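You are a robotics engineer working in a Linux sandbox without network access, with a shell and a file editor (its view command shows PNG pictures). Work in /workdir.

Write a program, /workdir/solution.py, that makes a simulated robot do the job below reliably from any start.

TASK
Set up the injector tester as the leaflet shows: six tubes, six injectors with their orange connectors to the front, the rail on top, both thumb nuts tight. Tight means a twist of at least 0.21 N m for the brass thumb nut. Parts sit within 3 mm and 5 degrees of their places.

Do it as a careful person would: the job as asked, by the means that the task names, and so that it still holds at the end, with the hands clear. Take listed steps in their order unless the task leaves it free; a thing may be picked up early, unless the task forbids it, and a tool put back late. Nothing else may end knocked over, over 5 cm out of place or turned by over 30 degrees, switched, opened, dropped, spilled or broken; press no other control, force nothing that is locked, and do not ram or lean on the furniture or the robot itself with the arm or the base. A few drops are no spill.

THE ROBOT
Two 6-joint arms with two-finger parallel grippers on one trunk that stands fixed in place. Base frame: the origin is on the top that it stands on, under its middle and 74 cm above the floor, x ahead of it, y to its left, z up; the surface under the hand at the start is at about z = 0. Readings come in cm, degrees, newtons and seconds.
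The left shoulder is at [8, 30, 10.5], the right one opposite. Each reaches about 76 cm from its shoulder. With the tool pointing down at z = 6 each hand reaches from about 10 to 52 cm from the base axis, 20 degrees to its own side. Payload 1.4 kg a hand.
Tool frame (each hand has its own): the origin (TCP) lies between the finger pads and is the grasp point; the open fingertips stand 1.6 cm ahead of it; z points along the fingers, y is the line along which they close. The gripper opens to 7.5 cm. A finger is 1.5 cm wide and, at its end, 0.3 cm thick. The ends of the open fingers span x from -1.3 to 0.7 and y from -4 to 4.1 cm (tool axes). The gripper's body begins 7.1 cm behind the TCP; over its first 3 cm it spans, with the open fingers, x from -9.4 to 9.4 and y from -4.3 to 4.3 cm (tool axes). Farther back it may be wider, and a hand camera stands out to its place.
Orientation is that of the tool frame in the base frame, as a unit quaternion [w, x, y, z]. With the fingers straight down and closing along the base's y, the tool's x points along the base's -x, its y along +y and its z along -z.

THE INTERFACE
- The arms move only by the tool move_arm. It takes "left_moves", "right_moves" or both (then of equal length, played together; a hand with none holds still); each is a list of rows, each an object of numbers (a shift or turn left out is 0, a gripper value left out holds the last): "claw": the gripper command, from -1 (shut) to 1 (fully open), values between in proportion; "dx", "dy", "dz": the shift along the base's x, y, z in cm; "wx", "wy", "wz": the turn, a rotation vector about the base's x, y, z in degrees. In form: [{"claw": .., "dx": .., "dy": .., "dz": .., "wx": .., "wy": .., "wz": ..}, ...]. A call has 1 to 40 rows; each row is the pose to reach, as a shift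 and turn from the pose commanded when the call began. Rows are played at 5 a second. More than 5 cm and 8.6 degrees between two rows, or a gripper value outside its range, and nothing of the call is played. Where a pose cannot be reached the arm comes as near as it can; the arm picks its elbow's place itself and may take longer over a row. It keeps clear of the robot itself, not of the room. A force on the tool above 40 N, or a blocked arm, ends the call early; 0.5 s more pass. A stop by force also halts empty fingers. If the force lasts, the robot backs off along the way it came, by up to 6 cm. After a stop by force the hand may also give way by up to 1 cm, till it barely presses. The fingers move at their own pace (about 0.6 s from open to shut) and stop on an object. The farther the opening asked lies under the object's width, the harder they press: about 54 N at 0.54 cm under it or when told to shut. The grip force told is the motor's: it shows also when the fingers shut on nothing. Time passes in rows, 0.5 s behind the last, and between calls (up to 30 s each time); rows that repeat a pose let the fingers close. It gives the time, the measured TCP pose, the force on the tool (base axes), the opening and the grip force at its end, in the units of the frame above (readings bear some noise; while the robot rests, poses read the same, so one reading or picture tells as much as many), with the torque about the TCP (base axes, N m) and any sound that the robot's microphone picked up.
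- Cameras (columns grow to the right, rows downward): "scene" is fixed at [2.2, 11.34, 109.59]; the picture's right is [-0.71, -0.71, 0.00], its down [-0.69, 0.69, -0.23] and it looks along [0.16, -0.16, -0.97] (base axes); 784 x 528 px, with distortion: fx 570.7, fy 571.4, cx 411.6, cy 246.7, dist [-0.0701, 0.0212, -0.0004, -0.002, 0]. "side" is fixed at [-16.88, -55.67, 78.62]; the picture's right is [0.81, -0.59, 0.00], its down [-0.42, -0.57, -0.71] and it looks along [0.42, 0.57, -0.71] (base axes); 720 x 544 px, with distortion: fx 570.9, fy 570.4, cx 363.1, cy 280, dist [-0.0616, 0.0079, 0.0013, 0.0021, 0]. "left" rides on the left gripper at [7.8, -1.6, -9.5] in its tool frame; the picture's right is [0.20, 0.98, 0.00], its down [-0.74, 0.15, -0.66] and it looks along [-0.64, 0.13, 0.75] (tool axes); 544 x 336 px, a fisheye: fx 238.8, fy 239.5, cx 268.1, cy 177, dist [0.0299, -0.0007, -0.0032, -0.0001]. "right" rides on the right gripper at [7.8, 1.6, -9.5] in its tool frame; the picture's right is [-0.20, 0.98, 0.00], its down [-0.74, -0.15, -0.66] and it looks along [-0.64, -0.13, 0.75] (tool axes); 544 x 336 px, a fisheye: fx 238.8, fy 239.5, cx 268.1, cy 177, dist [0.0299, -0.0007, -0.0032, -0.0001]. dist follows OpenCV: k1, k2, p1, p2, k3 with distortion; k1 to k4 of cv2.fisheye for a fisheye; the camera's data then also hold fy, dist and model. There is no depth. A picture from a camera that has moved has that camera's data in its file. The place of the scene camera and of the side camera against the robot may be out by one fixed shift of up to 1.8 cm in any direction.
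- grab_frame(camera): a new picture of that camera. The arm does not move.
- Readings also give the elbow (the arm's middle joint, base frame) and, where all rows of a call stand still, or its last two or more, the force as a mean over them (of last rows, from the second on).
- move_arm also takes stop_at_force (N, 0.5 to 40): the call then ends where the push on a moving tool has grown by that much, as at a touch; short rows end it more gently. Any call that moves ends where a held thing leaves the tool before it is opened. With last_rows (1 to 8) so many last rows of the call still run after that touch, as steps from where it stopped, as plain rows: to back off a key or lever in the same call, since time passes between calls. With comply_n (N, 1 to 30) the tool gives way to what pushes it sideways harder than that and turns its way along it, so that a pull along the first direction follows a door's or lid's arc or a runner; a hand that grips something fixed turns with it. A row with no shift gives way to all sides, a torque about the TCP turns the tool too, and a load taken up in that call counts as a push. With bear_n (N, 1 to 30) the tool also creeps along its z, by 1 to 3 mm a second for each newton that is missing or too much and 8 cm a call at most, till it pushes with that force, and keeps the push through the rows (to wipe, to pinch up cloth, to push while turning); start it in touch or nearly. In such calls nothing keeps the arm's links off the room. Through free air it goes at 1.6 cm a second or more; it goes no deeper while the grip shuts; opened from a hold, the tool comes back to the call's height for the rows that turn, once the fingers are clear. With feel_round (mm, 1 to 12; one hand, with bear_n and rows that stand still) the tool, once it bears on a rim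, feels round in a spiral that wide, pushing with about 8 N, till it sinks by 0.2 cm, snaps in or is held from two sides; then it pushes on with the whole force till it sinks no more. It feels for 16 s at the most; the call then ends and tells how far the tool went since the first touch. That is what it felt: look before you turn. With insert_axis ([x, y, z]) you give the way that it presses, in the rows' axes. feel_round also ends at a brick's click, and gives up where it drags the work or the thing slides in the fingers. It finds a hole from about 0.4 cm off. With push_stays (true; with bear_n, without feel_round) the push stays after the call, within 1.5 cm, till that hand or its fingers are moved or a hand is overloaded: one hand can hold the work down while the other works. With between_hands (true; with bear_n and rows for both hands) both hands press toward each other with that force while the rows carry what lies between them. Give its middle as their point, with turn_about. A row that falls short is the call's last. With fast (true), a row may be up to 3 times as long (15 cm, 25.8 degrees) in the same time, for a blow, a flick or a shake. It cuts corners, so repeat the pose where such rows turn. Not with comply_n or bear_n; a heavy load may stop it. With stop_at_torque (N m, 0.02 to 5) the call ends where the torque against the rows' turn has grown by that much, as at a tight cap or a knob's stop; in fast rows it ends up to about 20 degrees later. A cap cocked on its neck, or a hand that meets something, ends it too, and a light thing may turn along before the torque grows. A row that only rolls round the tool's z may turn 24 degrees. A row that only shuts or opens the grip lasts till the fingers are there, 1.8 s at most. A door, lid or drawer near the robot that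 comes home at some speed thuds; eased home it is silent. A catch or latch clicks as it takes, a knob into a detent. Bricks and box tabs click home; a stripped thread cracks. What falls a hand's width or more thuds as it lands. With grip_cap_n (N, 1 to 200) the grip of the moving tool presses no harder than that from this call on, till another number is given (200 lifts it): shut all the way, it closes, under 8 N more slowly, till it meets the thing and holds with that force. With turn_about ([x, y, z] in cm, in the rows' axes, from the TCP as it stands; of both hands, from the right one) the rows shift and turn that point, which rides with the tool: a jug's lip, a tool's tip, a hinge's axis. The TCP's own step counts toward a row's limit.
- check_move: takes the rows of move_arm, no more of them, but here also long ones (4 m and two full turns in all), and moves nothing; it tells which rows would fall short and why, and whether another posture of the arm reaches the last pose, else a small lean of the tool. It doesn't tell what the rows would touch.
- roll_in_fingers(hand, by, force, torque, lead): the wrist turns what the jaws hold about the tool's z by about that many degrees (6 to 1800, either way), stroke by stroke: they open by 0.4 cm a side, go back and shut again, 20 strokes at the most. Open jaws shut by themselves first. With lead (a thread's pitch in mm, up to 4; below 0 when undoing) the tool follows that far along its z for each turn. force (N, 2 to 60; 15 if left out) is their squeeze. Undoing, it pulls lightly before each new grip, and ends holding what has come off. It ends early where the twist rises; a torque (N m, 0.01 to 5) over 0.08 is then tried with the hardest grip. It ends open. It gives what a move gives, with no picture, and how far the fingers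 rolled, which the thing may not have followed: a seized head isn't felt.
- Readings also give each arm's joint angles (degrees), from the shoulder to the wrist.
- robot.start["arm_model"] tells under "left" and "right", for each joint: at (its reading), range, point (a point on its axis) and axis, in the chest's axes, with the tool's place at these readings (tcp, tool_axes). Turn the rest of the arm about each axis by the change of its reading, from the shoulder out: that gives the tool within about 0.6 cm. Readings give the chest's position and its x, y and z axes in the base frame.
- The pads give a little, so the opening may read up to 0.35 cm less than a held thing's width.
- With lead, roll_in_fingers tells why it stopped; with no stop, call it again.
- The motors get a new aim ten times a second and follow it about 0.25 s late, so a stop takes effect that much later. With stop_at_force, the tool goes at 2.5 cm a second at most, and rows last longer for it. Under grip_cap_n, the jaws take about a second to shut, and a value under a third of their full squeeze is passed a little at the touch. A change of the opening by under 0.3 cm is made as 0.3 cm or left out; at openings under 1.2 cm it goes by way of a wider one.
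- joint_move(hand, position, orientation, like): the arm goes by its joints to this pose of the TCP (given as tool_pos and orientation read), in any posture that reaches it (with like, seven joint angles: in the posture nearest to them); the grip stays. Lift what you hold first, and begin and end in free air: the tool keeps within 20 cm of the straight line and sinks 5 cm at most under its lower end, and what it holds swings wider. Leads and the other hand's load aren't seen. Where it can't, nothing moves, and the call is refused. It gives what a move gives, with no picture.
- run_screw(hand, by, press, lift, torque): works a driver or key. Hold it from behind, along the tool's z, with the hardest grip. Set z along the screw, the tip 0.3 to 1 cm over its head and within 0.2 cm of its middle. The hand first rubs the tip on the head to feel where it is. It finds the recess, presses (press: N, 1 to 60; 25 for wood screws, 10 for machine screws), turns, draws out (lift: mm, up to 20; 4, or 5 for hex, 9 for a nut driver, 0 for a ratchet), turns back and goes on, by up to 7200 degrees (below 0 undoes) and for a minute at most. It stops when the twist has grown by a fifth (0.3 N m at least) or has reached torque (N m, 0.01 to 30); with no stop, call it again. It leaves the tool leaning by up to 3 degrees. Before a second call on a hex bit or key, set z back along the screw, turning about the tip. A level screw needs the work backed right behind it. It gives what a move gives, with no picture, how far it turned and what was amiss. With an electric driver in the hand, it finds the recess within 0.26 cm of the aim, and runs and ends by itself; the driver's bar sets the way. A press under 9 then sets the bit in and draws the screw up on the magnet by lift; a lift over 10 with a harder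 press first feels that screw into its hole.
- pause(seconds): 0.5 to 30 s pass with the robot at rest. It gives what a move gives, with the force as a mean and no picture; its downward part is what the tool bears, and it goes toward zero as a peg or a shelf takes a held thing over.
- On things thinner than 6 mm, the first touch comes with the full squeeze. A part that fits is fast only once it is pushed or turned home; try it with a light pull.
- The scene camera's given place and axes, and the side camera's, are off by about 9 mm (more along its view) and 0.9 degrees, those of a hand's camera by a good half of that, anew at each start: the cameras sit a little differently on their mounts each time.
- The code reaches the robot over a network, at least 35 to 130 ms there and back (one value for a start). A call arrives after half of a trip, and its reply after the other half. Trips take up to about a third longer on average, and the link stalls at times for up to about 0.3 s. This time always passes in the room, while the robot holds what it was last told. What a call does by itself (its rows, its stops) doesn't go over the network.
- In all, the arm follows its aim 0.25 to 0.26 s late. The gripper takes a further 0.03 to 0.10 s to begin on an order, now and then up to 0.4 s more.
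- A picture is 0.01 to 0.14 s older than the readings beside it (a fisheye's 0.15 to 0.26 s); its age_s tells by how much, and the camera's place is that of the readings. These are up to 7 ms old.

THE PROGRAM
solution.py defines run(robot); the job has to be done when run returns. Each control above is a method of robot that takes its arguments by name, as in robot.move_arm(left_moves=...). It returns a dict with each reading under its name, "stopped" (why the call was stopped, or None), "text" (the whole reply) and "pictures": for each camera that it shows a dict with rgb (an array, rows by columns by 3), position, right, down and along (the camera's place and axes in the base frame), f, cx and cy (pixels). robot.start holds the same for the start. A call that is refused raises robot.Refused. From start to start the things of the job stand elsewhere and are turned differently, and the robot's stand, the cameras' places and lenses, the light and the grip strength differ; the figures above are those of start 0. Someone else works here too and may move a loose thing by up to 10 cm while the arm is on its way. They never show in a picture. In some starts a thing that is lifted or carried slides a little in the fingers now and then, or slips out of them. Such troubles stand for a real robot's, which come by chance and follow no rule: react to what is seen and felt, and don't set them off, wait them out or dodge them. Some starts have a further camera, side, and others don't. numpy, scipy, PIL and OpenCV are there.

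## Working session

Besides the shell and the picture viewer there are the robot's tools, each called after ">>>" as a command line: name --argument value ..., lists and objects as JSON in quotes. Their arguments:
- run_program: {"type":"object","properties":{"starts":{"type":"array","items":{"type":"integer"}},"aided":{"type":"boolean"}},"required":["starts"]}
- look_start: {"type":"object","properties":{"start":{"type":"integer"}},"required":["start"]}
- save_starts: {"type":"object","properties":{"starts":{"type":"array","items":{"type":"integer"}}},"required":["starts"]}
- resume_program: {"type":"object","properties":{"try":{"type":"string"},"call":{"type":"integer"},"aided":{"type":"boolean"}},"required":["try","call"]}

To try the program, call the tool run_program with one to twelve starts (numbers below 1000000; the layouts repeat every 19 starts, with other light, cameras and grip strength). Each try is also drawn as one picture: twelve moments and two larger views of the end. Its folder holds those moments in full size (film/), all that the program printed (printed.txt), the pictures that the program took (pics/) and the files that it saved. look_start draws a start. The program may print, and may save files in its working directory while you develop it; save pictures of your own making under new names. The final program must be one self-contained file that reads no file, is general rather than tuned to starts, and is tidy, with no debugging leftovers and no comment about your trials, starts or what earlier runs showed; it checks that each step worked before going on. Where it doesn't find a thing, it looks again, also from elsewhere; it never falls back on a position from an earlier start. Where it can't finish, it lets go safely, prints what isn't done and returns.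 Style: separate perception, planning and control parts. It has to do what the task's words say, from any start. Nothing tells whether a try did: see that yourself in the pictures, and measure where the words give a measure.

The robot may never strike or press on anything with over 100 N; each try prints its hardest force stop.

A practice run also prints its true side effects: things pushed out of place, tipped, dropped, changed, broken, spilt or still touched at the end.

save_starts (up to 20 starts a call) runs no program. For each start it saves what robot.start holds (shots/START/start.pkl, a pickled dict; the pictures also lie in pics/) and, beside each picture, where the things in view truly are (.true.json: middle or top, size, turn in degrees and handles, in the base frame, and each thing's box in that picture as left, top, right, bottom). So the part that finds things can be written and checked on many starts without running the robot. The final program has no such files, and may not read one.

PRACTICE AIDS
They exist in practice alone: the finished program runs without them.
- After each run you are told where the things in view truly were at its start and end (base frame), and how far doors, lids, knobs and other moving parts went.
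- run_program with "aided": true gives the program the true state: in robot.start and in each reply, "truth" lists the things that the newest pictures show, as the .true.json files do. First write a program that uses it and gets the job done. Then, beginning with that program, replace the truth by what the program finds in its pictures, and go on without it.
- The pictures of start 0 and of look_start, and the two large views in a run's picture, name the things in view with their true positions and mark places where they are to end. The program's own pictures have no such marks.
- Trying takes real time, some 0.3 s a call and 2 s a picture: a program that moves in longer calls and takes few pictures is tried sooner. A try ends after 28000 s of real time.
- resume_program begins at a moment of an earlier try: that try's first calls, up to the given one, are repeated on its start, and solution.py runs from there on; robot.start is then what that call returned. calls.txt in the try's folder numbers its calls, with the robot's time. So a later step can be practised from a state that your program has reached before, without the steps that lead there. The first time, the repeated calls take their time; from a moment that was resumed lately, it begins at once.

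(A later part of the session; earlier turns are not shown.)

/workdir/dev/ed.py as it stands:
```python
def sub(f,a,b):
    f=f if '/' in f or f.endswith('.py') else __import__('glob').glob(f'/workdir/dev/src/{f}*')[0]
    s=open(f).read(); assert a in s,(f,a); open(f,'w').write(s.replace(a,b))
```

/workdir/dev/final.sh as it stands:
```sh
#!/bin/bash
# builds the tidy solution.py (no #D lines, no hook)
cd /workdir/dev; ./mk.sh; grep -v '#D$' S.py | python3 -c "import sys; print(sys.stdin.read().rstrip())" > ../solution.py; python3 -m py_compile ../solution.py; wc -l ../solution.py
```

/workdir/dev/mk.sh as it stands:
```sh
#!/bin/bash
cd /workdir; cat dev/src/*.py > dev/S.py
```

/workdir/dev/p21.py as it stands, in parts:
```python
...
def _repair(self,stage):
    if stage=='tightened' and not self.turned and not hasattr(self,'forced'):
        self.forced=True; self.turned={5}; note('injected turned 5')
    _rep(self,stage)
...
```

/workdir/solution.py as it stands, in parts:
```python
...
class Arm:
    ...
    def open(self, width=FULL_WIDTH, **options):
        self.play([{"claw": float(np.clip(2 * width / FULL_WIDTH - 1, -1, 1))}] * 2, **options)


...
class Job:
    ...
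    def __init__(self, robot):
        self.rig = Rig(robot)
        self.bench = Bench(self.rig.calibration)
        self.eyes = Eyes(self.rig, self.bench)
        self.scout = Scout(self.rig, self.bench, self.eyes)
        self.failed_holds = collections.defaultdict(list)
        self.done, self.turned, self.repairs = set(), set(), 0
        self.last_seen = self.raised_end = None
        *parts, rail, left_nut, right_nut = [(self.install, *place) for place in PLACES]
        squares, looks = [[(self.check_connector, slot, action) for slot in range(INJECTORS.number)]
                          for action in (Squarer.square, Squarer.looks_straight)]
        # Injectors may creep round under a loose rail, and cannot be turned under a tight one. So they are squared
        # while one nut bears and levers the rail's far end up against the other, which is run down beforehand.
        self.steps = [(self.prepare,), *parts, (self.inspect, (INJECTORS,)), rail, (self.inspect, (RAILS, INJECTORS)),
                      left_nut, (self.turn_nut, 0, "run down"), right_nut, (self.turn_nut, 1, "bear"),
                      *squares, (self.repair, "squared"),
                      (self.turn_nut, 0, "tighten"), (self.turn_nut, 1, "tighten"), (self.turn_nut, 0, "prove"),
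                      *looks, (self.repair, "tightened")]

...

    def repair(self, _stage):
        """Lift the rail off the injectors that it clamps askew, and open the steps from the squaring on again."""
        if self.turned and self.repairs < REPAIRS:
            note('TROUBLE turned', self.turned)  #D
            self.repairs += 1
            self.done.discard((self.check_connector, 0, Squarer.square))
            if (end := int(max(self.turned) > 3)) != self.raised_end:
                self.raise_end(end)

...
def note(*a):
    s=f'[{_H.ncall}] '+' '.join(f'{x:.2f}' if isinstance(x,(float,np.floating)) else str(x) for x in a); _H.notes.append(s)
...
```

```bash
cd /workdir; for d in runs/049_*; do echo "== $d"; grep -h "twists\|bear" $d/notes.txt | sed 's/, 0, \[18.*//; s/(\[[0-9.]*, \(-\?[0-9.]*\), \([0-9.]*\)\]/y\1/; s/^\[[0-9]*\] //; s/twists [-0-9.]* /T/; s/  */ /g; s/bear [-0-9.]* /b/; s/True/S/; s/False/-/' | tr '\n' '|' | cut -c1-1000; echo; grep -h SPIN $d/notes.txt | sed 's/\[\[.*//' | awk '{printf "%s:%.0f/%.0f ", $3,$4,$7}'; echo; done
```

```text
== runs/049_start1103
b- 30 y-10.2, -92.0|b- 30 y-10.2, 148.0|bS 20 y-10.2, 66.0|bS 0 y-10.2, 65.0|bS 14 y20.2, -147.0|bS 1 y20.2, -152.0|T[0. 0.35 0.57 0.51] y20.2, -170.0|bS 1 y-10.2, 66.0|T[0. 0.27 0.21 0.48 0.38 0.27 0.32 0.57] y-10.2, 65.0|T[0. 0.28 0.16 0.52 0.47] y-10.2, 65.0|T[0. 0.13 0.39 0.53 0.32 0.15 0.43 0.49] y20.2, -172.0|T[0. 0.22 0.3 0.63 0.34 0.12 0.42 0.57] y20.2, -173.0|T[0. 0.15 0.3 0.61 0.43 0.13 0.36 0.63] y20.2, -173.0|

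0:-2/-1 0:-1/-1 1:0/0 1:-0/0 2:0/0 2:0/0 3:0/0 3:0/0 4:-1/0 4:-1/0 5:-3/-1 5:-2/0 0:1/-1 1:0/0 2:1/0 3:0/0 4:-1/0 5:-1/0 
== runs/049_start407
b- 30 y-20.2, 130.0|b- 30 y-20.2, 9.0|bS 27 y-20.2, -100.0|bS 1 y-20.2, -101.0|bS 18 y10.2, 29.0|bS 4 y10.2, 22.0|T[0. 0.23 0.17 0.2 0.36 0.36 0.48 0.52] y10.2, -17.0|T[0. 0.43 0.46 0.3 0.15 0.45] y10.2, -30.0|T[0. 0.21 0.56 0.41 0.22 0.38 0.63] y10.2, -33.0|T[0. 0.03 0.47 0.48] y10.2, -35.0|bS 1 y-20.2, -101.0|T[0. 0.21 0.49 0.54] y-20.2, -101.0|T[0. 0.12 0.39 0.47 0.34 0.23 0.44 0.58] y10.2, -38.0|T[0. 0.24 0.29 0.54 0.36 0.22 0.4 0.59] y10.2, -39.0|T[0. 0.25 0.28 0.55 0.36 0.22 0.47] y10.2, -39.0|T[0. 0.1 0.29 0.54 0.44 0.27 0.45] y10.2, -39.0|

0:1/1 0:2/1 1:1/0 1:0/0 2:1/0 2:1/1 3:-1/-1 3:1/2 4:-2/0 4:-0/0 5:0/0 5:1/0 0:2/1 1:1/0 2:1/1 3:1/2 4:-1/0 5:1/0 
== runs/049_start408
b- 30 y9.8, 10.0|b- 30 y9.8, -110.0|bS 21 y9.8, 167.0|bS 1 y9.8, 161.0|b- 30 y40.2, -16.0|bS 17 y40.2, -84.0|bS 1 y40.2, -86.0|T[0. 0.3 0.41 0.56 0.5 ] y40.2, -103.0|bS 0 y9.8, 161.0|T[0. 0.5 0.35 0.18 0.46] y9.8, 161.0|T[0. 0.33 0.14 0.32 0.56 0.32 0.17 0.56] y40.2, -103.0|T[0. 0.32 0.09 0.4 0.54 0.26 0.15 0.52] y40.2, -103.0|T[0. 0.33 0.15 0.44 0.48] y40.2, -103.0|

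0:2/1 0:1/1 1:6/6 1:3/2 2:3/3 2:1/0 3:11/12 3:2/2 4:14/14 4:2/2 5:1/1 5:1/1 0:-1/1 1:2/2 2:0/0 3:2/2 4:2/2 5:0/1 
== runs/049_start412
b- 22 y-20.2, 95.0|bS 12 y-20.2, 45.0|bS 4 y-20.2, 41.0|bS 1 y10.2, -103.0|T[0. 0.22 0.31 0.35 0.43 0.53 0.61] y10.2, -142.0|T[0. 0.17 0.31 0.49 0.58] y10.2, -154.0|bS 0 y-20.2, 41.0|T[0. 0.27 0.23 0.52 0.45] y-20.2, 41.0|T[0. 0.52 0.37 0.2 0.47] y10.2, -157.0|

0:0/1 0:1/2 1:-1/0 1:1/2 2:0/1 2:-0/0 3:-0/0 3:1/2 4:-1/0 4:-1/0 5:-1/0 5:-1/0 0:1/2 1:1/2 2:1/0 3:1/2 4:-1/0 5:-1/0 
== runs/049_start413
b- 28 y-40.2, -4.0|b- 28 y-40.2, -117.0|bS 8 y-40.2, -146.0|bS 17 y-9.8, -9.0|bS 3 y-9.8, -15.0|T[0. 0.04 0.21 0.26 0.36 0.35 0.38 0.46 0.58] y-9.8, -63.0|T[0. 0.4 0.5 0.47] y-9.8, -81.0|bS 1 y-40.2, -146.0|T[0. 0.19 0.36 0.66 0.45] y-40.2, -146.0|T[0. 0.23 0.13 0.28 0.62 0.61] y-9.8, -95.0|T[0. 0.42 0.39 0.25 0.16 0.5 0.46] y-9.8, -101.0|T[0. 0.18 0.52 0.36 0.19 0.39 0.58] y-9.8, -101.0|T[0. 0.11 0.54 0.34 0.21 0.39 0.53] y-9.8, -102.0|T[0. 0.15 0.48 0.39 0.2 0.3 0.49] y-9.8, -102.0|

0:-2/-1 0:-1/0 1:-1/0 1:-2/0 2:-1/0 2:-1/0 3:-1/1 3:0/2 4:-1/1 4:-1/1 5:-3/-1 5:-4/-1 0:-0/0 1:-3/-1 2:-2/0 3:0/2 4:-1/1 5:-2/-1 
== runs/049_start414
b- 30 y-10.2, 24.0|bS 21 y-10.2, -62.0|bS 0 y-10.2, -64.0|b- 29 y20.2, 152.0|bS 13 y20.2, 98.0|bS 1 y20.2, 97.0|T[0. 0.36 0.23 0.63 0.55] y20.2, 95.0|bS 0 y-10.2, -65.0|T[0. 0.55 0.33 0.38 0.67] y-10.2, -65.0|T[0. 0.38 0.22 0.59 0.59] y20.2, 95.0|

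0:-1/0 0:2/1 1:1/0 1:-0/-2 2:1/0 2:-0/-1 3:1/0 3:2/1 4:-1/0 4:-0/0 5:-2/0 5:-1/0 0:1/1 1:-1/-2 2:-1/-1 3:1/1 4:-1/0 5:-1/0 
== runs/049_start415
b- 28 y-20.2, 56.0|b- 28 y-20.2, -54.0|bS 1 y-20.2, -60.0|b- 30 y10.2, -74.0|bS 3 y10.2, -89.0|T[0. 0.23 0.48 0.61] y10.2, -99.0|bS 0 y-20.2, -59.0|T[0. 0.58 0.33 0.03 0.44] y-20.2, -59.0|T[0. 0.21 0.29 0.6 0.42 0.21 0.47] y10.2, -99.0|T[0. 0.18 0.22 0.53 0.43 0.21 0.43 0.56] y10.2, -100.0|

0:1/-1 0:-0/-2 1:-5/-6 1:0/0 2:-1/0 2:-2/0 3:-3/-1 3:-2/-1 4:-1/0 4:-1/0 5:-1/0 5:-0/0 0:-1/-2 1:1/0 2:-2/0 3:-2/-1 4:-1/0 5:-1/0 
== runs/049_start416
b- 30 y-20.2, 106.0|b- 30 y-20.2, -13.0|bS 22 y-20.2, -99.0|bS 1 y-20.2, -102.0|b- 30 y10.2, 75.0|b- 29 y10.2, -44.0|bS 6 y10.2, -70.0|T[0. 0.37 0.27 0.41 0.63 0.48] y10.2, -75.0|T[0. 0.47 0.27 0.38 0.73] y10.2, -75.0|bS 1 y-20.2, -102.0|T[0. 0.32 0.44 0.67] y-20.2, -102.0|T[0. 0.43 0.31 0.41 0.66 0.54] y10.2, -75.0|T[0. 0.44 0.33 0.43 0.6 0.56] y10.2, -75.0|

0:1/0 0:-0/-1 1:-1/0 1:0/0 2:-0/0 2:-1/0 3:-1/0 3:0/1 4:-1/0 4:0/1 5:-0/0 5:-0/0 0:-0/-1 1:-0/0 2:-1/0 3:0/1 4:-1/0 5:-0/0 
== runs/049_start417
bS 0 y14.8, -55.0|bS 0 y45.2, -158.0|T[0. 0.53 0.38 0.21 0.51] y45.2, -158.0|bS 0 y14.8, -55.0|T[0. 0.61 0.56] y14.8, -56.0|T[0. 0.49 0.32 0.29 0.59] y45.2, -158.0|

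0:3/0 0:1/-1 1:0/0 1:1/1 2:1/0 2:3/3 3:1/0 3:2/1 4:1/0 4:3/1 4:2/1 5:2/0 5:2/0 0:1/-1 1:2/1 2:3/3 3:2/1 4:2/1 5:1/0 
== runs/049_start418
b- 28 y-15.2, -149.0|b- 28 y-15.2, 101.0|b- 28 y-15.2, -10.0|bS 11 y-15.2, -53.0|bS 1 y-15.2, -56.0|bS 18 y15.2, 148.0|bS 7 y15.2, 131.0|T[0. 0.23 0.37 0.5 0.58] y15.2, 102.0|bS 2 y-15.2, -56.0|T[0. 0.14 0.6 0.46] y-15.2, -56.0|T[0. 0.42 0.45 0.61] y15.2, 82.0|

0:1/0 0:0/-1 1:0/-1 1:1/0 2:0/0 2:3/2 2:1/1 2:3/2 3:-1/0 3:0/1 4:-1/0 4:-1/0 5:0/1 5:1/1 0:0/-1 1:3/0 2:3/2 3:-1/1 4:0/0 5:-1/1 
== runs/049_start420
b- 28 y-20.2, 130.0|b- 28 y-20.2, 19.0|bS 7 y-20.2, 4.0|b- 32 y10.2, -85.0|bS 3 y10.2, -93.0|T[0. 0.21 0.29 0.21 0.33 0.37 0.48 0.58] y10.2, -129.0|T[0. 0.27 0.24 0.39 0.54 0.4 0.24 0.44] y10.2, -132.0|T[0. 0.37 0.3 0.34 0.54 0.42 0.29 0.52] y10.2, -132.0|T[0. 0.42 0.26 0.36 0.52 0.44] y10.2, -132.0|bS 0 y-20.2, 5.0|T[0. 0.45 0.33 0.36 0.6 ] y-20.2, 4.0|T[0. 0.38 0.32 0.38 0.51 0.49] y10.2, -132.0|T[0. 0.37 0.25 0.35 0.6 0.45] y10.2, -132.0|T[0. 0.37 0.3 0.43 0.59 0.47] y10.2, -132.0|

0:2/1 0:2/1 1:3/0 1:1/0 2:-1/0 2:-1/1 3:-1/0 3:-0/1 4:-1/1 4:-0/1 5:2/1 5:2/1 0:2/1 1:0/0 2:-0/1 3:-1/1 4:-1/1 5:2/1 
== runs/049_start421
b- 30 y-10.2, -125.0|b- 30 y-10.2, 114.0|bS 19 y-10.2, 38.0|bS 1 y-10.2, 40.0|b- 28 y20.2, -101.0|bS 15 y20.2, -159.0|bS 1 y20.2, -161.0|T[0. 0.45 0.54] y20.2, -163.0|bS 2 y-10.2, 40.0|T[0. 0.15 0.46 0.46] y-10.2, 40.0|T[0. 0.42 0.53 0.32 0.27 0.61] y20.2, -163.0|T[0. 0.43 0.45 0.32 0.28 0.61] y20.2, -163.0|

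0:-0/0 0:0/1 1:1/0 1:2/2 2:1/0 2:1/1 3:-2/0 3:-2/-1 4:-1/1 4:-3/-1 4:-2/-1 5:-2/0 5:-2/0 0:-1/1 1:2/1 2:1/1 3:-2/-1 4:-3/-1 5:-2/0 
```

```bash
cd /workdir/dev; cat final.sh; ./final.sh; python3 lint.py; cd ..; wc -l solution.py; awk 'length>120' solution.py | head; grep -n "note(\|#D\|overlay(\|keep(\|restore(\|truth\|open(f\|pickle" solution.py | head; python3 -c "import ast;ast.parse(open('solution.py').read());import solution;print('imports')"; cp solution.py dev/final_v11.py; grep -n "^ *#" solution.py | grep -v "====" | cut -c1-170
```

```text
#!/bin/bash
# builds the tidy solution.py (no #D lines, no hook)
cd /workdir/dev; ./mk.sh; grep -v '#D$' S.py | python3 -c "import sys; print(sys.stdin.read().rstrip())" > ../solution.py; python3 -m py_compile ../solution.py; wc -l ../solution.py
2827 ../solution.py
unused local repair {'_stage'}
2827 solution.py
imports
30:# Geometry: poses
102:# Geometry: kinematics
173:# Geometry: shapes
176:# Seen at less than this sine, a face of this paint mirrors its surroundings and shows no outline.
368:# The mast and the arms' feet, with the room that the robot keeps round them.
386:# The stand's frame lies under its middle on the bench; x points to its back, y along it to the left.
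400:# A part's frame lies in the middle of its foot, and is turned like the stand's once it is in place.
426:# Perception: pictures
548:# Perception: fitting shapes to their outlines in a picture
551:# The bench's ledge is red and the leaflet white too, so against these any edge counts a little.
710:# Perception: calibration of the arms against the stand
818:# Perception: searching the whole bench
1000:# Perception: what is known about the bench
1006:# The least quality of a match for a thing that is found in a top view, and for one that is seen again from near.
1146:# Planning: free space and paths
1302:# Planning: viewpoints and grasps
1452:# Tool poses in an injector's frame with the fingertips beside its connector. The flatter ones get farther
1453:# under the rail.
1483:# Planning: transfers of parts
1486:# How far above its seat a part begins to enter it, and how much higher it is lined up.
1650:# Control: the arms
1825:# Control: taking pictures and keeping the bench up to date
2035:# Control: going about and looking
2171:                    # Faint matches count if they keep agreeing and no better one shows the part elsewhere.
2182:# Control: carrying parts
2360:# Control: turning the nuts
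2523:# Control: squaring the connectors
2588:# Control: the job
2591:# The outer places come first, while there is room for the hand beside them.
2618:        # Injectors may creep round under a loose rail, and cannot be turned under a tight one. So they are squared
2619:        # while one nut bears and levers the rail's far end up against the other, which is run down beforehand.
```

```bash
cd /workdir/dev; python3 - <<'E'
from ed import sub
sub('90','(self.repair, "squared")','(self.repair, "squaring")')
sub('90','(self.repair, "tightened")','(self.repair, "tightening")')
sub('90','def repair(self, _stage):','def repair(self, stage):')
sub('90',"""            note('TROUBLE turned', self.turned)  #D
""","""            note('TROUBLE turned', self.turned)  #D
            print(f"A connector is askew after the {stage}, and is squared again.")
""")
sub('p21.py',"stage=='tightened'","stage=='tightening'")
E
./final.sh; python3 lint.py; cd ..; awk 'length>120' solution.py; cp solution.py dev/final_v11.py; rm -rf dev/src_v11; cp -r dev/src dev/src_v11; sed -n 2586,2632p solution.py
```

```text
2828 ../solution.py

# ======================================================================================
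# Control: the job
# ======================================================================================

# The outer places come first, while there is room for the hand beside them.
PLACES = [*[(kind, slot) for kind in (TUBES, INJECTORS) for slot in (0, 5, 1, 4, 2, 3)],
          (RAILS, 0), (NUTS, 0), (NUTS, 1)]
NUT_STAGES = {"run down": [NutTurner.run_down],
              "bear": [NutTurner.run_down, NutTurner.bring_to_bear],
              "tighten": [NutTurner.run_down, NutTurner.bring_to_bear, NutTurner.tighten],
              "prove": [NutTurner.tighten],
              "ease": [NutTurner.ease],
              "slacken": [NutTurner.slacken]}
TRIES_PER_STEP = 14
REPAIRS = 4


class Job:
    """The steps of the job in their order, and what is done when one of them fails."""

    def __init__(self, robot):
        self.rig = Rig(robot)
        self.bench = Bench(self.rig.calibration)
        self.eyes = Eyes(self.rig, self.bench)
        self.scout = Scout(self.rig, self.bench, self.eyes)
        self.failed_holds = collections.defaultdict(list)
        self.done, self.turned, self.repairs = set(), set(), 0
        self.last_seen = self.raised_end = None
        *parts, rail, left_nut, right_nut = [(self.install, *place) for place in PLACES]
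        squares, looks = [[(self.check_connector, slot, action) for slot in range(INJECTORS.number)]
                          for action in (Squarer.square, Squarer.looks_straight)]
        # Injectors may creep round under a loose rail, and cannot be turned under a tight one. So they are squared
        # while one nut bears and levers the rail's far end up against the other, which is run down beforehand.
        self.steps = [(self.prepare,), *parts, (self.inspect, (INJECTORS,)), rail, (self.inspect, (RAILS, INJECTORS)),
                      left_nut, (self.turn_nut, 0, "run down"), right_nut, (self.turn_nut, 1, "bear"),
                      *squares, (self.repair, "squaring"),
                      (self.turn_nut, 0, "tighten"), (self.turn_nut, 1, "tighten"), (self.turn_nut, 0, "prove"),
                      *looks, (self.repair, "tightening")]

    def prepare(self):
        """Clear the scene camera's view, find the things and calibrate the arms."""
        arms = list(self.rig.arms.values())
        for arm in arms:
            found = self.eyes.find_mount(arm)
            self.fly(arm, park_pose(arm.hand))
            if not found:
```

>>> run_program --starts '[500,501,502,503,504,505,506,507,508,509,510,511]'

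```text
start 500: the program ran to its end; ended at 2287 s after 979 calls; force stops 0; side effects: none; picture: runs/050_start500/film.png
truly, at the start (base frame, cm): measuring tube middle [24.1, 28.8, 5.0], turned -90.0 degrees; fuel injector middle [24.2, -22.0, 4.0], turned -88.0 degrees; measuring tube middle [21.6, 34.0, 5.0], turned -72.0 degrees; fuel injector middle [24.3, -27.0, 4.0], turned -88.0 degrees; measuring tube middle [28.9, 46.6, 5.0], turned -107.0 degrees; fuel injector middle [24.5, -32.0, 4.0], turned -88.0 degrees; measuring tube middle [40.0, 30.4, 5.0], turned -121.0 degrees; fuel injector middle [30.7, -21.8, 4.0], turned -88.0 degrees; measuring tube middle [47.5, 38.3, 5.0], turned -171.0 degrees; fuel injector middle [30.8, -26.8, 4.0], turned -88.0 degrees; measuring tube middle [34.1, 36.6, 5.0], turned -79.0 degrees; fuel injector middle [31.0, -31.8, 4.0], turned -88.0 degrees; red fuel rail middle [44.7, 9.0, 2.1], turned -98.0 degrees; brass thumb nut middle [47.2, 29.9, 1.0], turned 85.0 degrees; brass thumb nut middle [40.5, -20.9, 1.0], turned -77.0 degrees; injector holder middle [28.1, -26.9, 1.1], turned -88.0 degrees
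truly, at the end (base frame, cm): measuring tube middle [31.5, 7.3, 7.0], turned -110.0 degrees; fuel injector middle [30.7, -1.9, 13.8], turned -90.0 degrees; measuring tube middle [31.5, 2.7, 7.0], turned 169.0 degrees; fuel injector middle [30.8, 2.8, 13.8], turned -91.0 degrees; measuring tube middle [31.5, -6.5, 7.0], turned -178.0 degrees; fuel injector middle [30.7, -6.5, 13.8], turned -90.0 degrees; measuring tube middle [31.5, 11.9, 7.0], turned -123.0 degrees; fuel injector middle [30.7, 11.9, 13.8], turned -90.0 degrees; measuring tube middle [31.5, -1.9, 7.0], turned 138.0 degrees; fuel injector middle [30.7, 7.4, 13.8], turned -91.0 degrees; measuring tube middle [31.5, 16.5, 7.0], turned 170.0 degrees; fuel injector middle [30.8, 16.5, 13.8], turned -89.0 degrees; red fuel rail middle [31.5, 5.0, 18.0], turned -90.0 degrees; brass thumb nut middle [31.5, 20.2, 19.6], turned 98.0 degrees; brass thumb nut middle [31.5, -10.2, 19.5], turned -37.0 degrees
All steps are carried out.

start 501: the program ran to its end; ended at 2414 s after 1033 calls; force stops 0; side effects: none; picture: runs/050_start501/film.png
truly, at the start (base frame, cm): measuring tube middle [20.7, 20.0, 5.0], turned -90.0 degrees; fuel injector middle [25.8, -22.0, 4.0], turned -121.0 degrees; measuring tube middle [20.6, 25.9, 5.0], turned -116.0 degrees; fuel injector middle [23.2, -26.3, 4.0], turned -121.0 degrees; measuring tube middle [21.5, 35.3, 5.0], turned -78.0 degrees; fuel injector middle [20.6, -30.6, 4.0], turned -121.0 degrees; measuring tube middle [27.5, 32.0, 5.0], turned -98.0 degrees; fuel injector middle [31.3, -25.4, 4.0], turned -121.0 degrees; measuring tube middle [30.4, 39.2, 5.0], turned -76.0 degrees; fuel injector middle [28.8, -29.7, 4.0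], turned -121.0 degrees; measuring tube middle [23.3, 44.6, 5.0], turned -107.0 degrees; fuel injector middle [26.2, -33.9, 4.0], turned -121.0 degrees; red fuel rail middle [45.8, 11.5, 2.1], turned -89.0 degrees; brass thumb nut middle [41.5, 36.2, 1.0], turned -132.0 degrees; brass thumb nut middle [42.4, -24.8, 1.0], turned -58.0 degrees; injector holder middle [26.4, -28.3, 1.1], turned -121.0 degrees
truly, at the end (base frame, cm): measuring tube middle [31.5, 2.7, 7.0], turned -159.0 degrees; fuel injector middle [30.8, -6.5, 13.8], turned -90.0 degrees; measuring tube middle [31.5, 7.3, 7.0], turned -116.0 degrees; fuel injector middle [30.8, -1.8, 13.8], turned -92.0 degrees; measuring tube middle [31.5, -1.9, 7.0], turned 141.0 degrees; fuel injector middle [30.7, 2.7, 13.8], turned -89.0 degrees; measuring tube middle [31.5, 11.9, 7.0], turned -138.0 degrees; fuel injector middle [30.7, 16.5, 13.8], turned -89.0 degrees; measuring tube middle [31.5, 16.5, 7.0], turned 169.0 degrees; fuel injector middle [30.7, 11.9, 13.8], turned -91.0 degrees; measuring tube middle [31.5, -6.5, 7.0], turned 163.0 degrees; fuel injector middle [30.7, 7.3, 13.8], turned -91.0 degrees; red fuel rail middle [31.5, 5.0, 18.0], turned -90.0 degrees; brass thumb nut middle [31.5, 20.2, 19.5], turned 115.0 degrees; brass thumb nut middle [31.5, -10.2, 19.5], turned 76.0 degrees
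All steps are carried out.

start 502: the program ran to its end; ended at 2602 s after 1034 calls; force stops 0; side effects: none; picture: runs/050_start502/film.png
truly, at the start (base frame, cm): measuring tube middle [19.8, 17.1, 5.0], turned -62.0 degrees; fuel injector middle [22.0, -30.0, 4.0], turned -99.0 degrees; measuring tube middle [26.1, 22.0, 5.0], turned -141.0 degrees; fuel injector middle [21.2, -34.9, 4.0], turned -99.0 degrees; measuring tube middle [24.3, 30.7, 5.0], turned -103.0 degrees; fuel injector middle [20.5, -39.9, 4.0], turned -99.0 degrees; measuring tube middle [33.0, 19.7, 5.0], turned -91.0 degrees; fuel injector middle [28.4, -31.0, 4.0], turned -99.0 degrees; measuring tube middle [32.6, 26.2, 5.0], turned -110.0 degrees; fuel injector middle [27.7, -35.9, 4.0], turned -99.0 degrees; measuring tube middle [46.3, 34.1, 5.0], turned -86.0 degrees; fuel injector middle [26.9, -40.8, 4.0], turned -99.0 degrees; red fuel rail middle [43.9, -3.6, 2.1], turned 99.0 degrees; brass thumb nut middle [42.1, 23.2, 1.0], turned -53.0 degrees; brass thumb nut middle [46.3, -28.2, 1.0], turned -179.0 degrees; injector holder middle [25.0, -35.5, 1.1], turned -99.0 degrees
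truly, at the end (base frame, cm): measuring tube middle [31.5, 6.5, 7.0], turned -93.0 degrees; fuel injector middle [30.7, -7.3, 13.8], turned -88.0 degrees; measuring tube middle [31.5, -2.7, 7.0], turned -130.0 degrees; fuel injector middle [30.7, -16.5, 13.8], turned -90.0 degrees; measuring tube middle [31.5, 1.9, 7.0], turned 177.0 degrees; fuel injector middle [30.7, -11.9, 13.8], turned -90.0 degrees; measuring tube middle [31.5, -11.9, 7.0], turned -90.0 degrees; fuel injector middle [30.8, -2.7, 13.8], turned -88.0 degrees; measuring tube middle [31.5, -16.5, 7.0], turned -129.0 degrees; fuel injector middle [30.8, 6.5, 13.8], turned -91.0 degrees; measuring tube middle [31.5, -7.3, 7.0], turned -125.0 degrees; fuel injector middle [30.7, 1.9, 13.8], turned -89.0 degrees; red fuel rail middle [31.5, -5.0, 18.0], turned 90.0 degrees; brass thumb nut middle [31.5, 10.2, 19.5], turned -74.0 degrees; brass thumb nut middle [31.5, -20.2, 19.5], turned -135.0 degrees; injector holder middle [25.0, -35.5, 1.1], turned -99.0 degrees
All steps are carried out.

start 503: the program ran to its end; ended at 2148 s after 942 calls; force stops 0; side effects: none; picture: runs/050_start503/film.png
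truly, at the start (base frame, cm): measuring tube middle [23.6, 47.7, 5.0], turned 67.0 degrees; fuel injector middle [19.7, -4.9, 4.0], turned -93.0 degrees; measuring tube middle [17.3, 57.4, 5.0], turned -103.0 degrees; fuel injector middle [19.4, -9.9, 4.0], turned -93.0 degrees; measuring tube middle [25.4, 57.7, 5.0], turned -148.0 degrees; fuel injector middle [19.1, -14.9, 4.0], turned -93.0 degrees; measuring tube middle [33.1, 49.9, 5.0], turned -101.0 degrees; fuel injector middle [26.2, -5.3, 4.0], turned -93.0 degrees; measuring tube middle [42.9, 56.5, 5.0], turned -1.0 degrees; fuel injector middle [25.9, -10.3, 4.0], turned -93.0 degrees; measuring tube middle [37.1, 65.2, 5.0], turned -85.0 degrees; fuel injector middle [25.6, -15.2, 4.0], turned -93.0 degrees; red fuel rail middle [46.8, 20.9, 2.1], turned -108.0 degrees; brass thumb nut middle [42.2, 51.4, 1.0], turned -125.0 degrees; brass thumb nut middle [40.2, -2.5, 1.0], turned -78.0 degrees; injector holder middle [23.2, -10.1, 1.1], turned -93.0 degrees
truly, at the end (base frame, cm): measuring tube middle [31.5, 27.3, 7.0], turned 7.0 degrees; fuel injector middle [30.7, 31.9, 13.8], turned -91.0 degrees; measuring tube middle [31.5, 36.5, 7.0], turned -112.0 degrees; fuel injector middle [30.7, 13.5, 13.8], turned -90.0 degrees; measuring tube middle [31.5, 31.9, 7.0], turned 111.0 degrees; fuel injector middle [30.7, 18.1, 13.8], turned -90.0 degrees; measuring tube middle [31.5, 13.5, 7.0], turned -162.0 degrees; fuel injector middle [30.7, 36.5, 13.8], turned -91.0 degrees; measuring tube middle [31.5, 18.1, 7.0], turned -171.0 degrees; fuel injector middle [30.8, 27.3, 13.8], turned -89.0 degrees; measuring tube middle [31.5, 22.7, 7.0], turned 105.0 degrees; fuel injector middle [30.8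, 22.7, 13.8], turned -87.0 degrees; red fuel rail middle [31.5, 25.0, 18.0], turned -90.0 degrees; brass thumb nut middle [31.5, 40.2, 19.5], turned 146.0 degrees; brass thumb nut middle [31.5, 9.8, 19.5], turned 22.0 degrees
All steps are carried out.

start 504: the program ran to its end; ended at 2315 s after 1010 calls; force stops 0; side effects: none; picture: runs/050_start504/film.png
truly, at the start (base frame, cm): measuring tube middle [20.9, 16.3, 5.0], turned -99.0 degrees; fuel injector middle [22.6, -36.0, 4.0], turned -76.0 degrees; measuring tube middle [25.8, 25.0, 5.0], turned 85.0 degrees; fuel injector middle [23.8, -40.9, 4.0], turned -76.0 degrees; measuring tube middle [28.1, 31.9, 5.0], turned -77.0 degrees; fuel injector middle [25.0, -45.7, 4.0], turned -76.0 degrees; measuring tube middle [31.8, 20.2, 5.0], turned -107.0 degrees; fuel injector middle [28.9, -34.4, 4.0], turned -76.0 degrees; measuring tube middle [47.7, 25.7, 5.0], turned -88.0 degrees; fuel injector middle [30.1, -39.3, 4.0], turned -76.0 degrees; measuring tube middle [34.0, 33.7, 5.0], turned -64.0 degrees; fuel injector middle [31.3, -44.1, 4.0], turned -76.0 degrees; red fuel rail middle [48.7, 2.5, 2.1], turned -101.0 degrees; brass thumb nut middle [57.3, 19.7, 1.0], turned -58.0 degrees; brass thumb nut middle [50.1, -30.8, 1.0], turned -91.0 degrees; injector holder middle [27.5, -40.0, 1.1], turned -76.0 degrees
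truly, at the end (base frame, cm): measuring tube middle [31.5, 6.5, 7.0], turned -100.0 degrees; fuel injector middle [30.8, -2.7, 13.8], turned -90.0 degrees; measuring tube middle [31.5, 1.9, 7.0], turned 35.0 degrees; fuel injector middle [30.8, 1.9, 13.8], turned -89.0 degrees; measuring tube middle [31.5, -11.9, 7.0], turned 152.0 degrees; fuel injector middle [30.8, 6.5, 13.8], turned -89.0 degrees; measuring tube middle [31.5, -7.3, 7.0], turned 123.0 degrees; fuel injector middle [30.8, -16.5, 13.8], turned -90.0 degrees; measuring tube middle [31.5, -16.5, 7.0], turned -157.0 degrees; fuel injector middle [30.8, -7.3, 13.8], turned -89.0 degrees; measuring tube middle [31.5, -2.7, 7.0], turned -94.0 degrees; fuel injector middle [30.8, -11.9, 13.8], turned -90.0 degrees; red fuel rail middle [31.5, -5.0, 18.0], turned -90.0 degrees; brass thumb nut middle [31.5, -20.2, 19.5], turned -152.0 degrees; brass thumb nut middle [31.5, 10.2, 19.5], turned -150.0 degrees; injector holder middle [27.4, -39.9, 1.1], turned -76.0 degrees
All steps are carried out.

start 505: the program ran to its end; ended at 2161 s after 994 calls; force stops 0; side effects: none; picture: runs/050_start505/film.png
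truly, at the start (base frame, cm): measuring tube middle [39.6, 15.1, 5.0], turned -69.0 degrees; fuel injector middle [17.7, -33.8, 4.0], turned -86.0 degrees; measuring tube middle [21.0, 15.6, 5.0], turned -14.0 degrees; fuel injector middle [18.0, -38.8, 4.0], turned -86.0 degrees; measuring tube middle [26.9, 26.8, 5.0], turned -65.0 degrees; fuel injector middle [18.4, -43.8, 4.0], turned -86.0 degrees; measuring tube middle [45.2, 15.2, 5.0], turned -73.0 degrees; fuel injector middle [24.2, -33.3, 4.0], turned -86.0 degrees; measuring tube middle [37.0, 22.0, 5.0], turned -53.0 degrees; fuel injector middle [24.5, -38.3, 4.0], turned -86.0 degrees; measuring tube middle [25.7, 38.1, 5.0], turned -122.0 degrees; fuel injector middle [24.8, -43.3, 4.0], turned -86.0 degrees; red fuel rail middle [46.4, -8.0, 2.1], turned 71.0 degrees; brass thumb nut middle [47.1, 21.8, 1.0], turned 68.0 degrees; brass thumb nut middle [33.3, -30.4, 1.0], turned -67.0 degrees; injector holder middle [21.8, -38.5, 1.1], turned -86.0 degrees
truly, at the end (base frame, cm): measuring tube middle [31.5, -2.7, 7.0], turned -98.0 degrees; fuel injector middle [30.8, -7.3, 13.8], turned -89.0 degrees; measuring tube middle [31.6, -16.5, 7.0], turned -104.0 degrees; fuel injector middle [30.8, -11.9, 13.8], turned -90.0 degrees; measuring tube middle [31.5, 1.9, 7.0], turned -75.0 degrees; fuel injector middle [30.8, -16.5, 13.8], turned -89.0 degrees; measuring tube middle [31.5, -7.3, 7.0], turned 158.0 degrees; fuel injector middle [30.8, -2.7, 13.8], turned -90.0 degrees; measuring tube middle [31.5, -11.9, 7.0], turned -162.0 degrees; fuel injector middle [30.8, 1.9, 13.8], turned -89.0 degrees; measuring tube middle [31.5, 6.5, 7.0], turned 148.0 degrees; fuel injector middle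 [30.8, 6.5, 13.8], turned -90.0 degrees; red fuel rail middle [31.5, -5.0, 18.0], turned 90.0 degrees; brass thumb nut middle [31.5, 10.2, 19.6], turned 60.0 degrees; brass thumb nut middle [31.5, -20.2, 19.5], turned -103.0 degrees; injector holder middle [21.8, -38.5, 1.1], turned -86.0 degrees
All steps are carried out.

start 506: the program ran to its end; ended at 2610 s after 1030 calls; force stops 0; side effects: none; picture: runs/050_start506/film.png
truly, at the start (base frame, cm): measuring tube middle [22.8, 33.6, 5.0], turned -119.0 degrees; fuel injector middle [25.0, -27.0, 4.0], turned -55.0 degrees; measuring tube middle [41.2, 31.2, 5.0], turned -98.0 degrees; fuel injector middle [27.9, -31.1, 4.0], turned -55.0 degrees; measuring tube middle [30.8, 32.9, 5.0], turned -86.0 degrees; fuel injector middle [30.8, -35.2, 4.0], turned -55.0 degrees; measuring tube middle [36.2, 29.5, 5.0], turned -91.0 degrees; fuel injector middle [30.4, -23.3, 4.0], turned -55.0 degrees; measuring tube middle [47.5, 32.1, 5.0], turned -108.0 degrees; fuel injector middle [33.2, -27.4, 4.0], turned -55.0 degrees; measuring tube middle [26.8, 47.5, 5.0], turned 167.0 degrees; fuel injector middle [36.1, -31.4, 4.0], turned -55.0 degrees; red fuel rail middle [42.7, 3.4, 2.1], turned -95.0 degrees; brass thumb nut middle [55.5, 17.3, 1.0], turned -168.0 degrees; brass thumb nut middle [49.0, -9.7, 1.0], turned -112.0 degrees; injector holder middle [31.0, -28.9, 1.1], turned -55.0 degrees
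truly, at the end (base frame, cm): measuring tube middle [31.5, 11.9, 7.0], turned -158.0 degrees; fuel injector middle [30.8, 2.7, 13.8], turned -90.0 degrees; measuring tube middle [31.5, 2.7, 7.0], turned 112.0 degrees; fuel injector middle [30.7, 7.3, 13.8], turned -90.0 degrees; measuring tube middle [31.6, -6.5, 7.0], turned -125.0 degrees; fuel injector middle [30.7, 16.5, 13.8], turned -91.0 degrees; measuring tube middle [31.4, -1.9, 7.0], turned 149.0 degrees; fuel injector middle [30.8, -6.5, 13.8], turned -91.0 degrees; measuring tube middle [31.5, 7.3, 7.0], turned -147.0 degrees; fuel injector middle [30.7, -1.9, 13.8], turned -90.0 degrees; measuring tube middle [31.5, 16.5, 7.0], turned 20.0 degrees; fuel injector middle [30.8, 11.9, 13.8], turned -90.0 degrees; red fuel rail middle [31.5, 5.0, 18.0], turned -90.0 degrees; brass thumb nut middle [31.5, 20.2, 19.5], turned -156.0 degrees; brass thumb nut middle [31.5, -10.2, 19.5], turned 11.0 degrees
All steps are carried out.

start 507: the program ran to its end; ended at 2376 s after 1005 calls; force stops 0; side effects: none; picture: runs/050_start507/film.png
truly, at the start (base frame, cm): measuring tube middle [12.4, 9.7, 5.0], turned -86.0 degrees; fuel injector middle [19.2, -32.1, 4.0], turned -91.0 degrees; measuring tube middle [15.0, 26.0, 5.0], turned -120.0 degrees; fuel injector middle [19.1, -37.1, 4.0], turned -91.0 degrees; measuring tube middle [31.2, 33.5, 5.0], turned -112.0 degrees; fuel injector middle [19.0, -42.1, 4.0], turned -91.0 degrees; measuring tube middle [31.8, 12.1, 5.0], turned -116.0 degrees; fuel injector middle [25.7, -32.2, 4.0], turned -91.0 degrees; measuring tube middle [24.3, 24.9, 5.0], turned -58.0 degrees; fuel injector middle [25.6, -37.2, 4.0],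 turned -91.0 degrees; measuring tube middle [22.9, 31.5, 5.0], turned -123.0 degrees; fuel injector middle [25.5, -42.2, 4.0], turned -91.0 degrees; red fuel rail middle [35.1, -8.2, 2.1], turned 80.0 degrees; brass thumb nut middle [38.4, 14.9, 1.0], turned -58.0 degrees; brass thumb nut middle [36.6, -28.8, 1.0], turned -85.0 degrees; injector holder middle [22.9, -37.2, 1.1], turned -91.0 degrees
truly, at the end (base frame, cm): measuring tube middle [21.5, -16.5, 7.0], turned -97.0 degrees; fuel injector middle [20.8, -7.3, 13.8], turned -91.0 degrees; measuring tube middle [21.5, -7.3, 7.0], turned 141.0 degrees; fuel injector middle [20.8, -2.7, 13.8], turned -91.0 degrees; measuring tube middle [21.5, 6.5, 7.0], turned 158.0 degrees; fuel injector middle [20.8, -11.9, 13.8], turned -90.0 degrees; measuring tube middle [21.5, -2.7, 7.0], turned 153.0 degrees; fuel injector middle [20.8, 6.5, 13.8], turned -90.0 degrees; measuring tube middle [21.5, -11.9, 7.0], turned -79.0 degrees; fuel injector middle [20.8, -16.5, 13.8], turned -91.0 degrees; measuring tube middle [21.5, 1.9, 7.0], turned 137.0 degrees; fuel injector middle [20.8, 1.9, 13.8], turned -92.0 degrees; red fuel rail middle [21.5, -5.0, 18.0], turned 90.0 degrees; brass thumb nut middle [21.5, 10.2, 19.6], turned -141.0 degrees; brass thumb nut middle [21.5, -20.2, 19.5], turned -119.0 degrees; injector holder middle [22.9, -37.2, 1.1], turned -91.0 degrees
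All steps are carried out.

start 508: the program ran to its end; ended at 1860 s after 920 calls; force stops 0; side effects: none; picture: runs/050_start508/film.png
truly, at the start (base frame, cm): measuring tube middle [21.8, -1.3, 5.0], turned -67.0 degrees; fuel injector middle [24.6, -53.5, 4.0], turned -106.0 degrees; measuring tube middle [29.1, 2.1, 5.0], turned -91.0 degrees; fuel injector middle [23.2, -58.3, 4.0], turned -106.0 degrees; measuring tube middle [26.6, 14.4, 5.0], turned 61.0 degrees; fuel injector middle [21.9, -63.1, 4.0], turned -106.0 degrees; measuring tube middle [43.6, 2.5, 5.0], turned -68.0 degrees; fuel injector middle [30.9, -55.3, 4.0], turned -106.0 degrees; measuring tube middle [37.7, 3.1, 5.0], turned -168.0 degrees; fuel injector middle [29.5, -60.1, 4.0], turned -106.0 degrees; measuring tube middle [35.2, 15.8, 5.0], turned -83.0 degrees; fuel injector middle [28.1, -64.9, 4.0], turned -106.0 degrees; red fuel rail middle [43.4, -20.8, 2.1], turned -99.0 degrees; brass thumb nut middle [51.8, 2.7, 1.0], turned -114.0 degrees; brass thumb nut middle [43.9, -52.7, 1.0], turned -113.0 degrees; leaflet middle [62.6, -28.9, 13.3], turned -85.0 degrees
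truly, at the end (base frame, cm): measuring tube middle [31.5, -13.5, 7.0], turned -99.0 degrees; fuel injector middle [30.7, -18.1, 13.8], turned -91.0 degrees; measuring tube middle [31.5, -36.5, 7.0], turned -91.0 degrees; fuel injector middle [30.7, -36.5, 13.8], turned -91.0 degrees; measuring tube middle [31.5, -18.1, 7.0], turned 91.0 degrees; fuel injector middle [30.7, -13.5, 13.8], turned -91.0 degrees; measuring tube middle [31.5, -22.7, 7.0], turned -57.0 degrees; fuel injector middle [30.7, -27.3, 13.8], turned -91.0 degrees; measuring tube middle [31.5, -31.9, 7.0], turned -138.0 degrees; fuel injector middle [30.7, -22.7, 13.8], turned -88.0 degrees; measuring tube middle [31.5, -27.3, 7.0], turned -73.0 degrees; fuel injector middle [30.8, -31.9, 13.8], turned -90.0 degrees; red fuel rail middle [31.5, -25.0, 18.0], turned 90.0 degrees; brass thumb nut middle [31.5, -40.2, 19.5], turned -126.0 degrees; brass thumb nut middle [31.5, -9.8, 19.5], turned -97.0 degrees; injector holder middle [26.9, -59.3, 1.1], turned -106.0 degrees
All steps are carried out.

start 509: the program ran to its end; ended at 2067 s after 935 calls; force stops 0; side effects: none; picture: runs/050_start509/film.png
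truly, at the start (base frame, cm): measuring tube middle [42.3, 30.4, 5.0], turned -84.0 degrees; fuel injector middle [28.3, -22.6, 4.0], turned -95.0 degrees; measuring tube middle [21.5, 25.3, 5.0], turned -71.0 degrees; fuel injector middle [27.8, -27.6, 4.0], turned -95.0 degrees; measuring tube middle [24.6, 45.9, 5.0], turned -120.0 degrees; fuel injector middle [27.4, -32.6, 4.0], turned -95.0 degrees; measuring tube middle [28.1, 31.2, 5.0], turned 111.0 degrees; fuel injector middle [34.8, -23.2, 4.0], turned -95.0 degrees; measuring tube middle [37.6, 37.6, 5.0], turned -58.0 degrees; fuel injector middle [34.3, -28.2, 4.0], turned -95.0 degrees; measuring tube middle [38.7, 47.5, 5.0], turned -62.0 degrees; fuel injector middle [33.8, -33.2, 4.0], turned -95.0 degrees; red fuel rail middle [46.9, 7.0, 2.1], turned 97.0 degrees; brass thumb nut middle [44.5, 35.5, 1.0], turned 80.0 degrees; brass thumb nut middle [48.3, -19.4, 1.0], turned -108.0 degrees; injector holder middle [31.6, -28.0, 1.1], turned -95.0 degrees
truly, at the end (base frame, cm): measuring tube middle [31.5, -6.5, 7.0], turned 167.0 degrees; fuel injector middle [30.7, -6.5, 13.8], turned -90.0 degrees; measuring tube middle [31.5, 2.7, 7.0], turned -161.0 degrees; fuel injector middle [30.8, -1.9, 13.8], turned -89.0 degrees; measuring tube middle [31.5, 16.5, 7.0], turned 141.0 degrees; fuel injector middle [30.8, 2.7, 13.8], turned -89.0 degrees; measuring tube middle [31.5, 7.3, 7.0], turned 101.0 degrees; fuel injector middle [30.8, 11.9, 13.8], turned -91.0 degrees; measuring tube middle [31.5, -1.9, 7.0], turned -98.0 degrees; fuel injector middle [30.8, 7.3, 13.8], turned -89.0 degrees; measuring tube middle [31.5, 11.9, 7.0], turned 169.0 degrees; fuel injector middle [30.8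, 16.5, 13.8], turned -90.0 degrees; red fuel rail middle [31.5, 5.0, 18.0], turned 90.0 degrees; brass thumb nut middle [31.5, 20.2, 19.5], turned 18.0 degrees; brass thumb nut middle [31.5, -10.2, 19.5], turned -163.0 degrees
All steps are carried out.

start 510: the program ran to its end; ended at 2071 s after 919 calls; force stops 0; side effects: none; picture: runs/050_start510/film.png
truly, at the start (base frame, cm): measuring tube middle [17.3, 22.5, 5.0], turned -93.0 degrees; fuel injector middle [25.2, -27.5, 4.0], turned -112.0 degrees; measuring tube middle [28.5, 26.0, 5.0], turned -91.0 degrees; fuel injector middle [23.3, -32.1, 4.0], turned -112.0 degrees; measuring tube middle [20.0, 33.9, 5.0], turned -84.0 degrees; fuel injector middle [21.4, -36.8, 4.0], turned -112.0 degrees; measuring tube middle [42.1, 23.9, 5.0], turned -66.0 degrees; fuel injector middle [31.2, -29.9, 4.0], turned -112.0 degrees; measuring tube middle [35.1, 25.8, 5.0], turned -53.0 degrees; fuel injector middle [29.3, -34.6, 4.0], turned -112.0 degrees; measuring tube middle [33.7, 33.2, 5.0], turned -115.0 degrees; fuel injector middle [27.5, -39.2, 4.0], turned -112.0 degrees; red fuel rail middle [50.0, -5.8, 2.1], turned -93.0 degrees; brass thumb nut middle [41.2, 16.0, 1.0], turned -83.0 degrees; brass thumb nut middle [39.5, -33.5, 1.0], turned -109.0 degrees; injector holder middle [26.8, -33.5, 1.1], turned -112.0 degrees
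truly, at the end (base frame, cm): measuring tube middle [31.5, -2.7, 7.0], turned -162.0 degrees; fuel injector middle [30.8, 1.9, 13.8], turned -90.0 degrees; measuring tube middle [31.5, 1.9, 7.0], turned -100.0 degrees; fuel injector middle [30.8, -2.7, 13.8], turned -89.0 degrees; measuring tube middle [31.5, -7.3, 7.0], turned 136.0 degrees; fuel injector middle [30.8, -7.3, 13.8], turned -90.0 degrees; measuring tube middle [31.5, -11.9, 7.0], turned -62.0 degrees; fuel injector middle [30.7, -16.5, 13.8], turned -89.0 degrees; measuring tube middle [31.5, 6.5, 7.0], turned -144.0 degrees; fuel injector middle [30.8, 6.5, 13.8], turned -89.0 degrees; measuring tube middle [31.5, -16.5, 7.0], turned -146.0 degrees; fuel injector middle [30.7, -11.9, 13.8], turned -90.0 degrees; red fuel rail middle [31.5, -5.0, 18.0], turned -90.0 degrees; brass thumb nut middle [31.5, 10.2, 19.5], turned -7.0 degrees; brass thumb nut middle [31.5, -20.2, 19.5], turned -38.0 degrees
All steps are carried out.

start 511: the program ran to its end; ended at 2149 s after 943 calls; force stops 0; side effects: none; picture: runs/050_start511/film.png
truly, at the start (base frame, cm): measuring tube middle [22.0, 10.4, 5.0], turned -104.0 degrees; fuel injector middle [28.6, -36.6, 4.0], turned -75.0 degrees; measuring tube middle [22.9, 25.8, 5.0], turned -124.0 degrees; fuel injector middle [29.8, -41.4, 4.0], turned -75.0 degrees; measuring tube middle [16.4, 31.0, 5.0], turned -115.0 degrees; fuel injector middle [31.1, -46.2, 4.0], turned -75.0 degrees; measuring tube middle [28.3, 18.5, 5.0], turned -72.0 degrees; fuel injector middle [34.8, -34.9, 4.0], turned -75.0 degrees; measuring tube middle [33.2, 26.8, 5.0], turned -72.0 degrees; fuel injector middle [36.1, -39.7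, 4.0], turned -75.0 degrees; measuring tube middle [49.6, 33.6, 5.0], turned -4.0 degrees; fuel injector middle [37.4, -44.6, 4.0], turned -75.0 degrees; red fuel rail middle [40.3, -4.7, 2.1], turned -93.0 degrees; brass thumb nut middle [47.2, 6.4, 1.0], turned -84.0 degrees; brass thumb nut middle [47.3, -29.3, 1.0], turned -109.0 degrees; injector holder middle [33.5, -40.4, 1.1], turned -75.0 degrees
truly, at the end (base frame, cm): measuring tube middle [31.5, 6.5, 7.0], turned -105.0 degrees; fuel injector middle [30.7, -12.0, 13.8], turned -88.0 degrees; measuring tube middle [31.5, -2.7, 7.0], turned 167.0 degrees; fuel injector middle [30.8, 1.9, 13.8], turned -89.0 degrees; measuring tube middle [31.5, -7.3, 7.0], turned 134.0 degrees; fuel injector middle [30.7, 6.5, 13.8], turned -90.0 degrees; measuring tube middle [31.5, -11.9, 7.0], turned -141.0 degrees; fuel injector middle [30.8, -7.3, 13.8], turned -89.0 degrees; measuring tube middle [31.5, 1.9, 7.0], turned 177.0 degrees; fuel injector middle [30.8, -2.7, 13.8], turned -90.0 degrees; measuring tube middle [31.5, -16.5, 7.0], turned -146.0 degrees; fuel injector middle [30.7, -16.5, 13.8], turned -90.0 degrees; red fuel rail middle [31.5, -5.0, 18.0], turned -90.0 degrees; brass thumb nut middle [31.5, 10.2, 19.5], turned -143.0 degrees; brass thumb nut middle [31.5, -20.2, 19.5], turned -125.0 degrees
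All steps are carried out.
```

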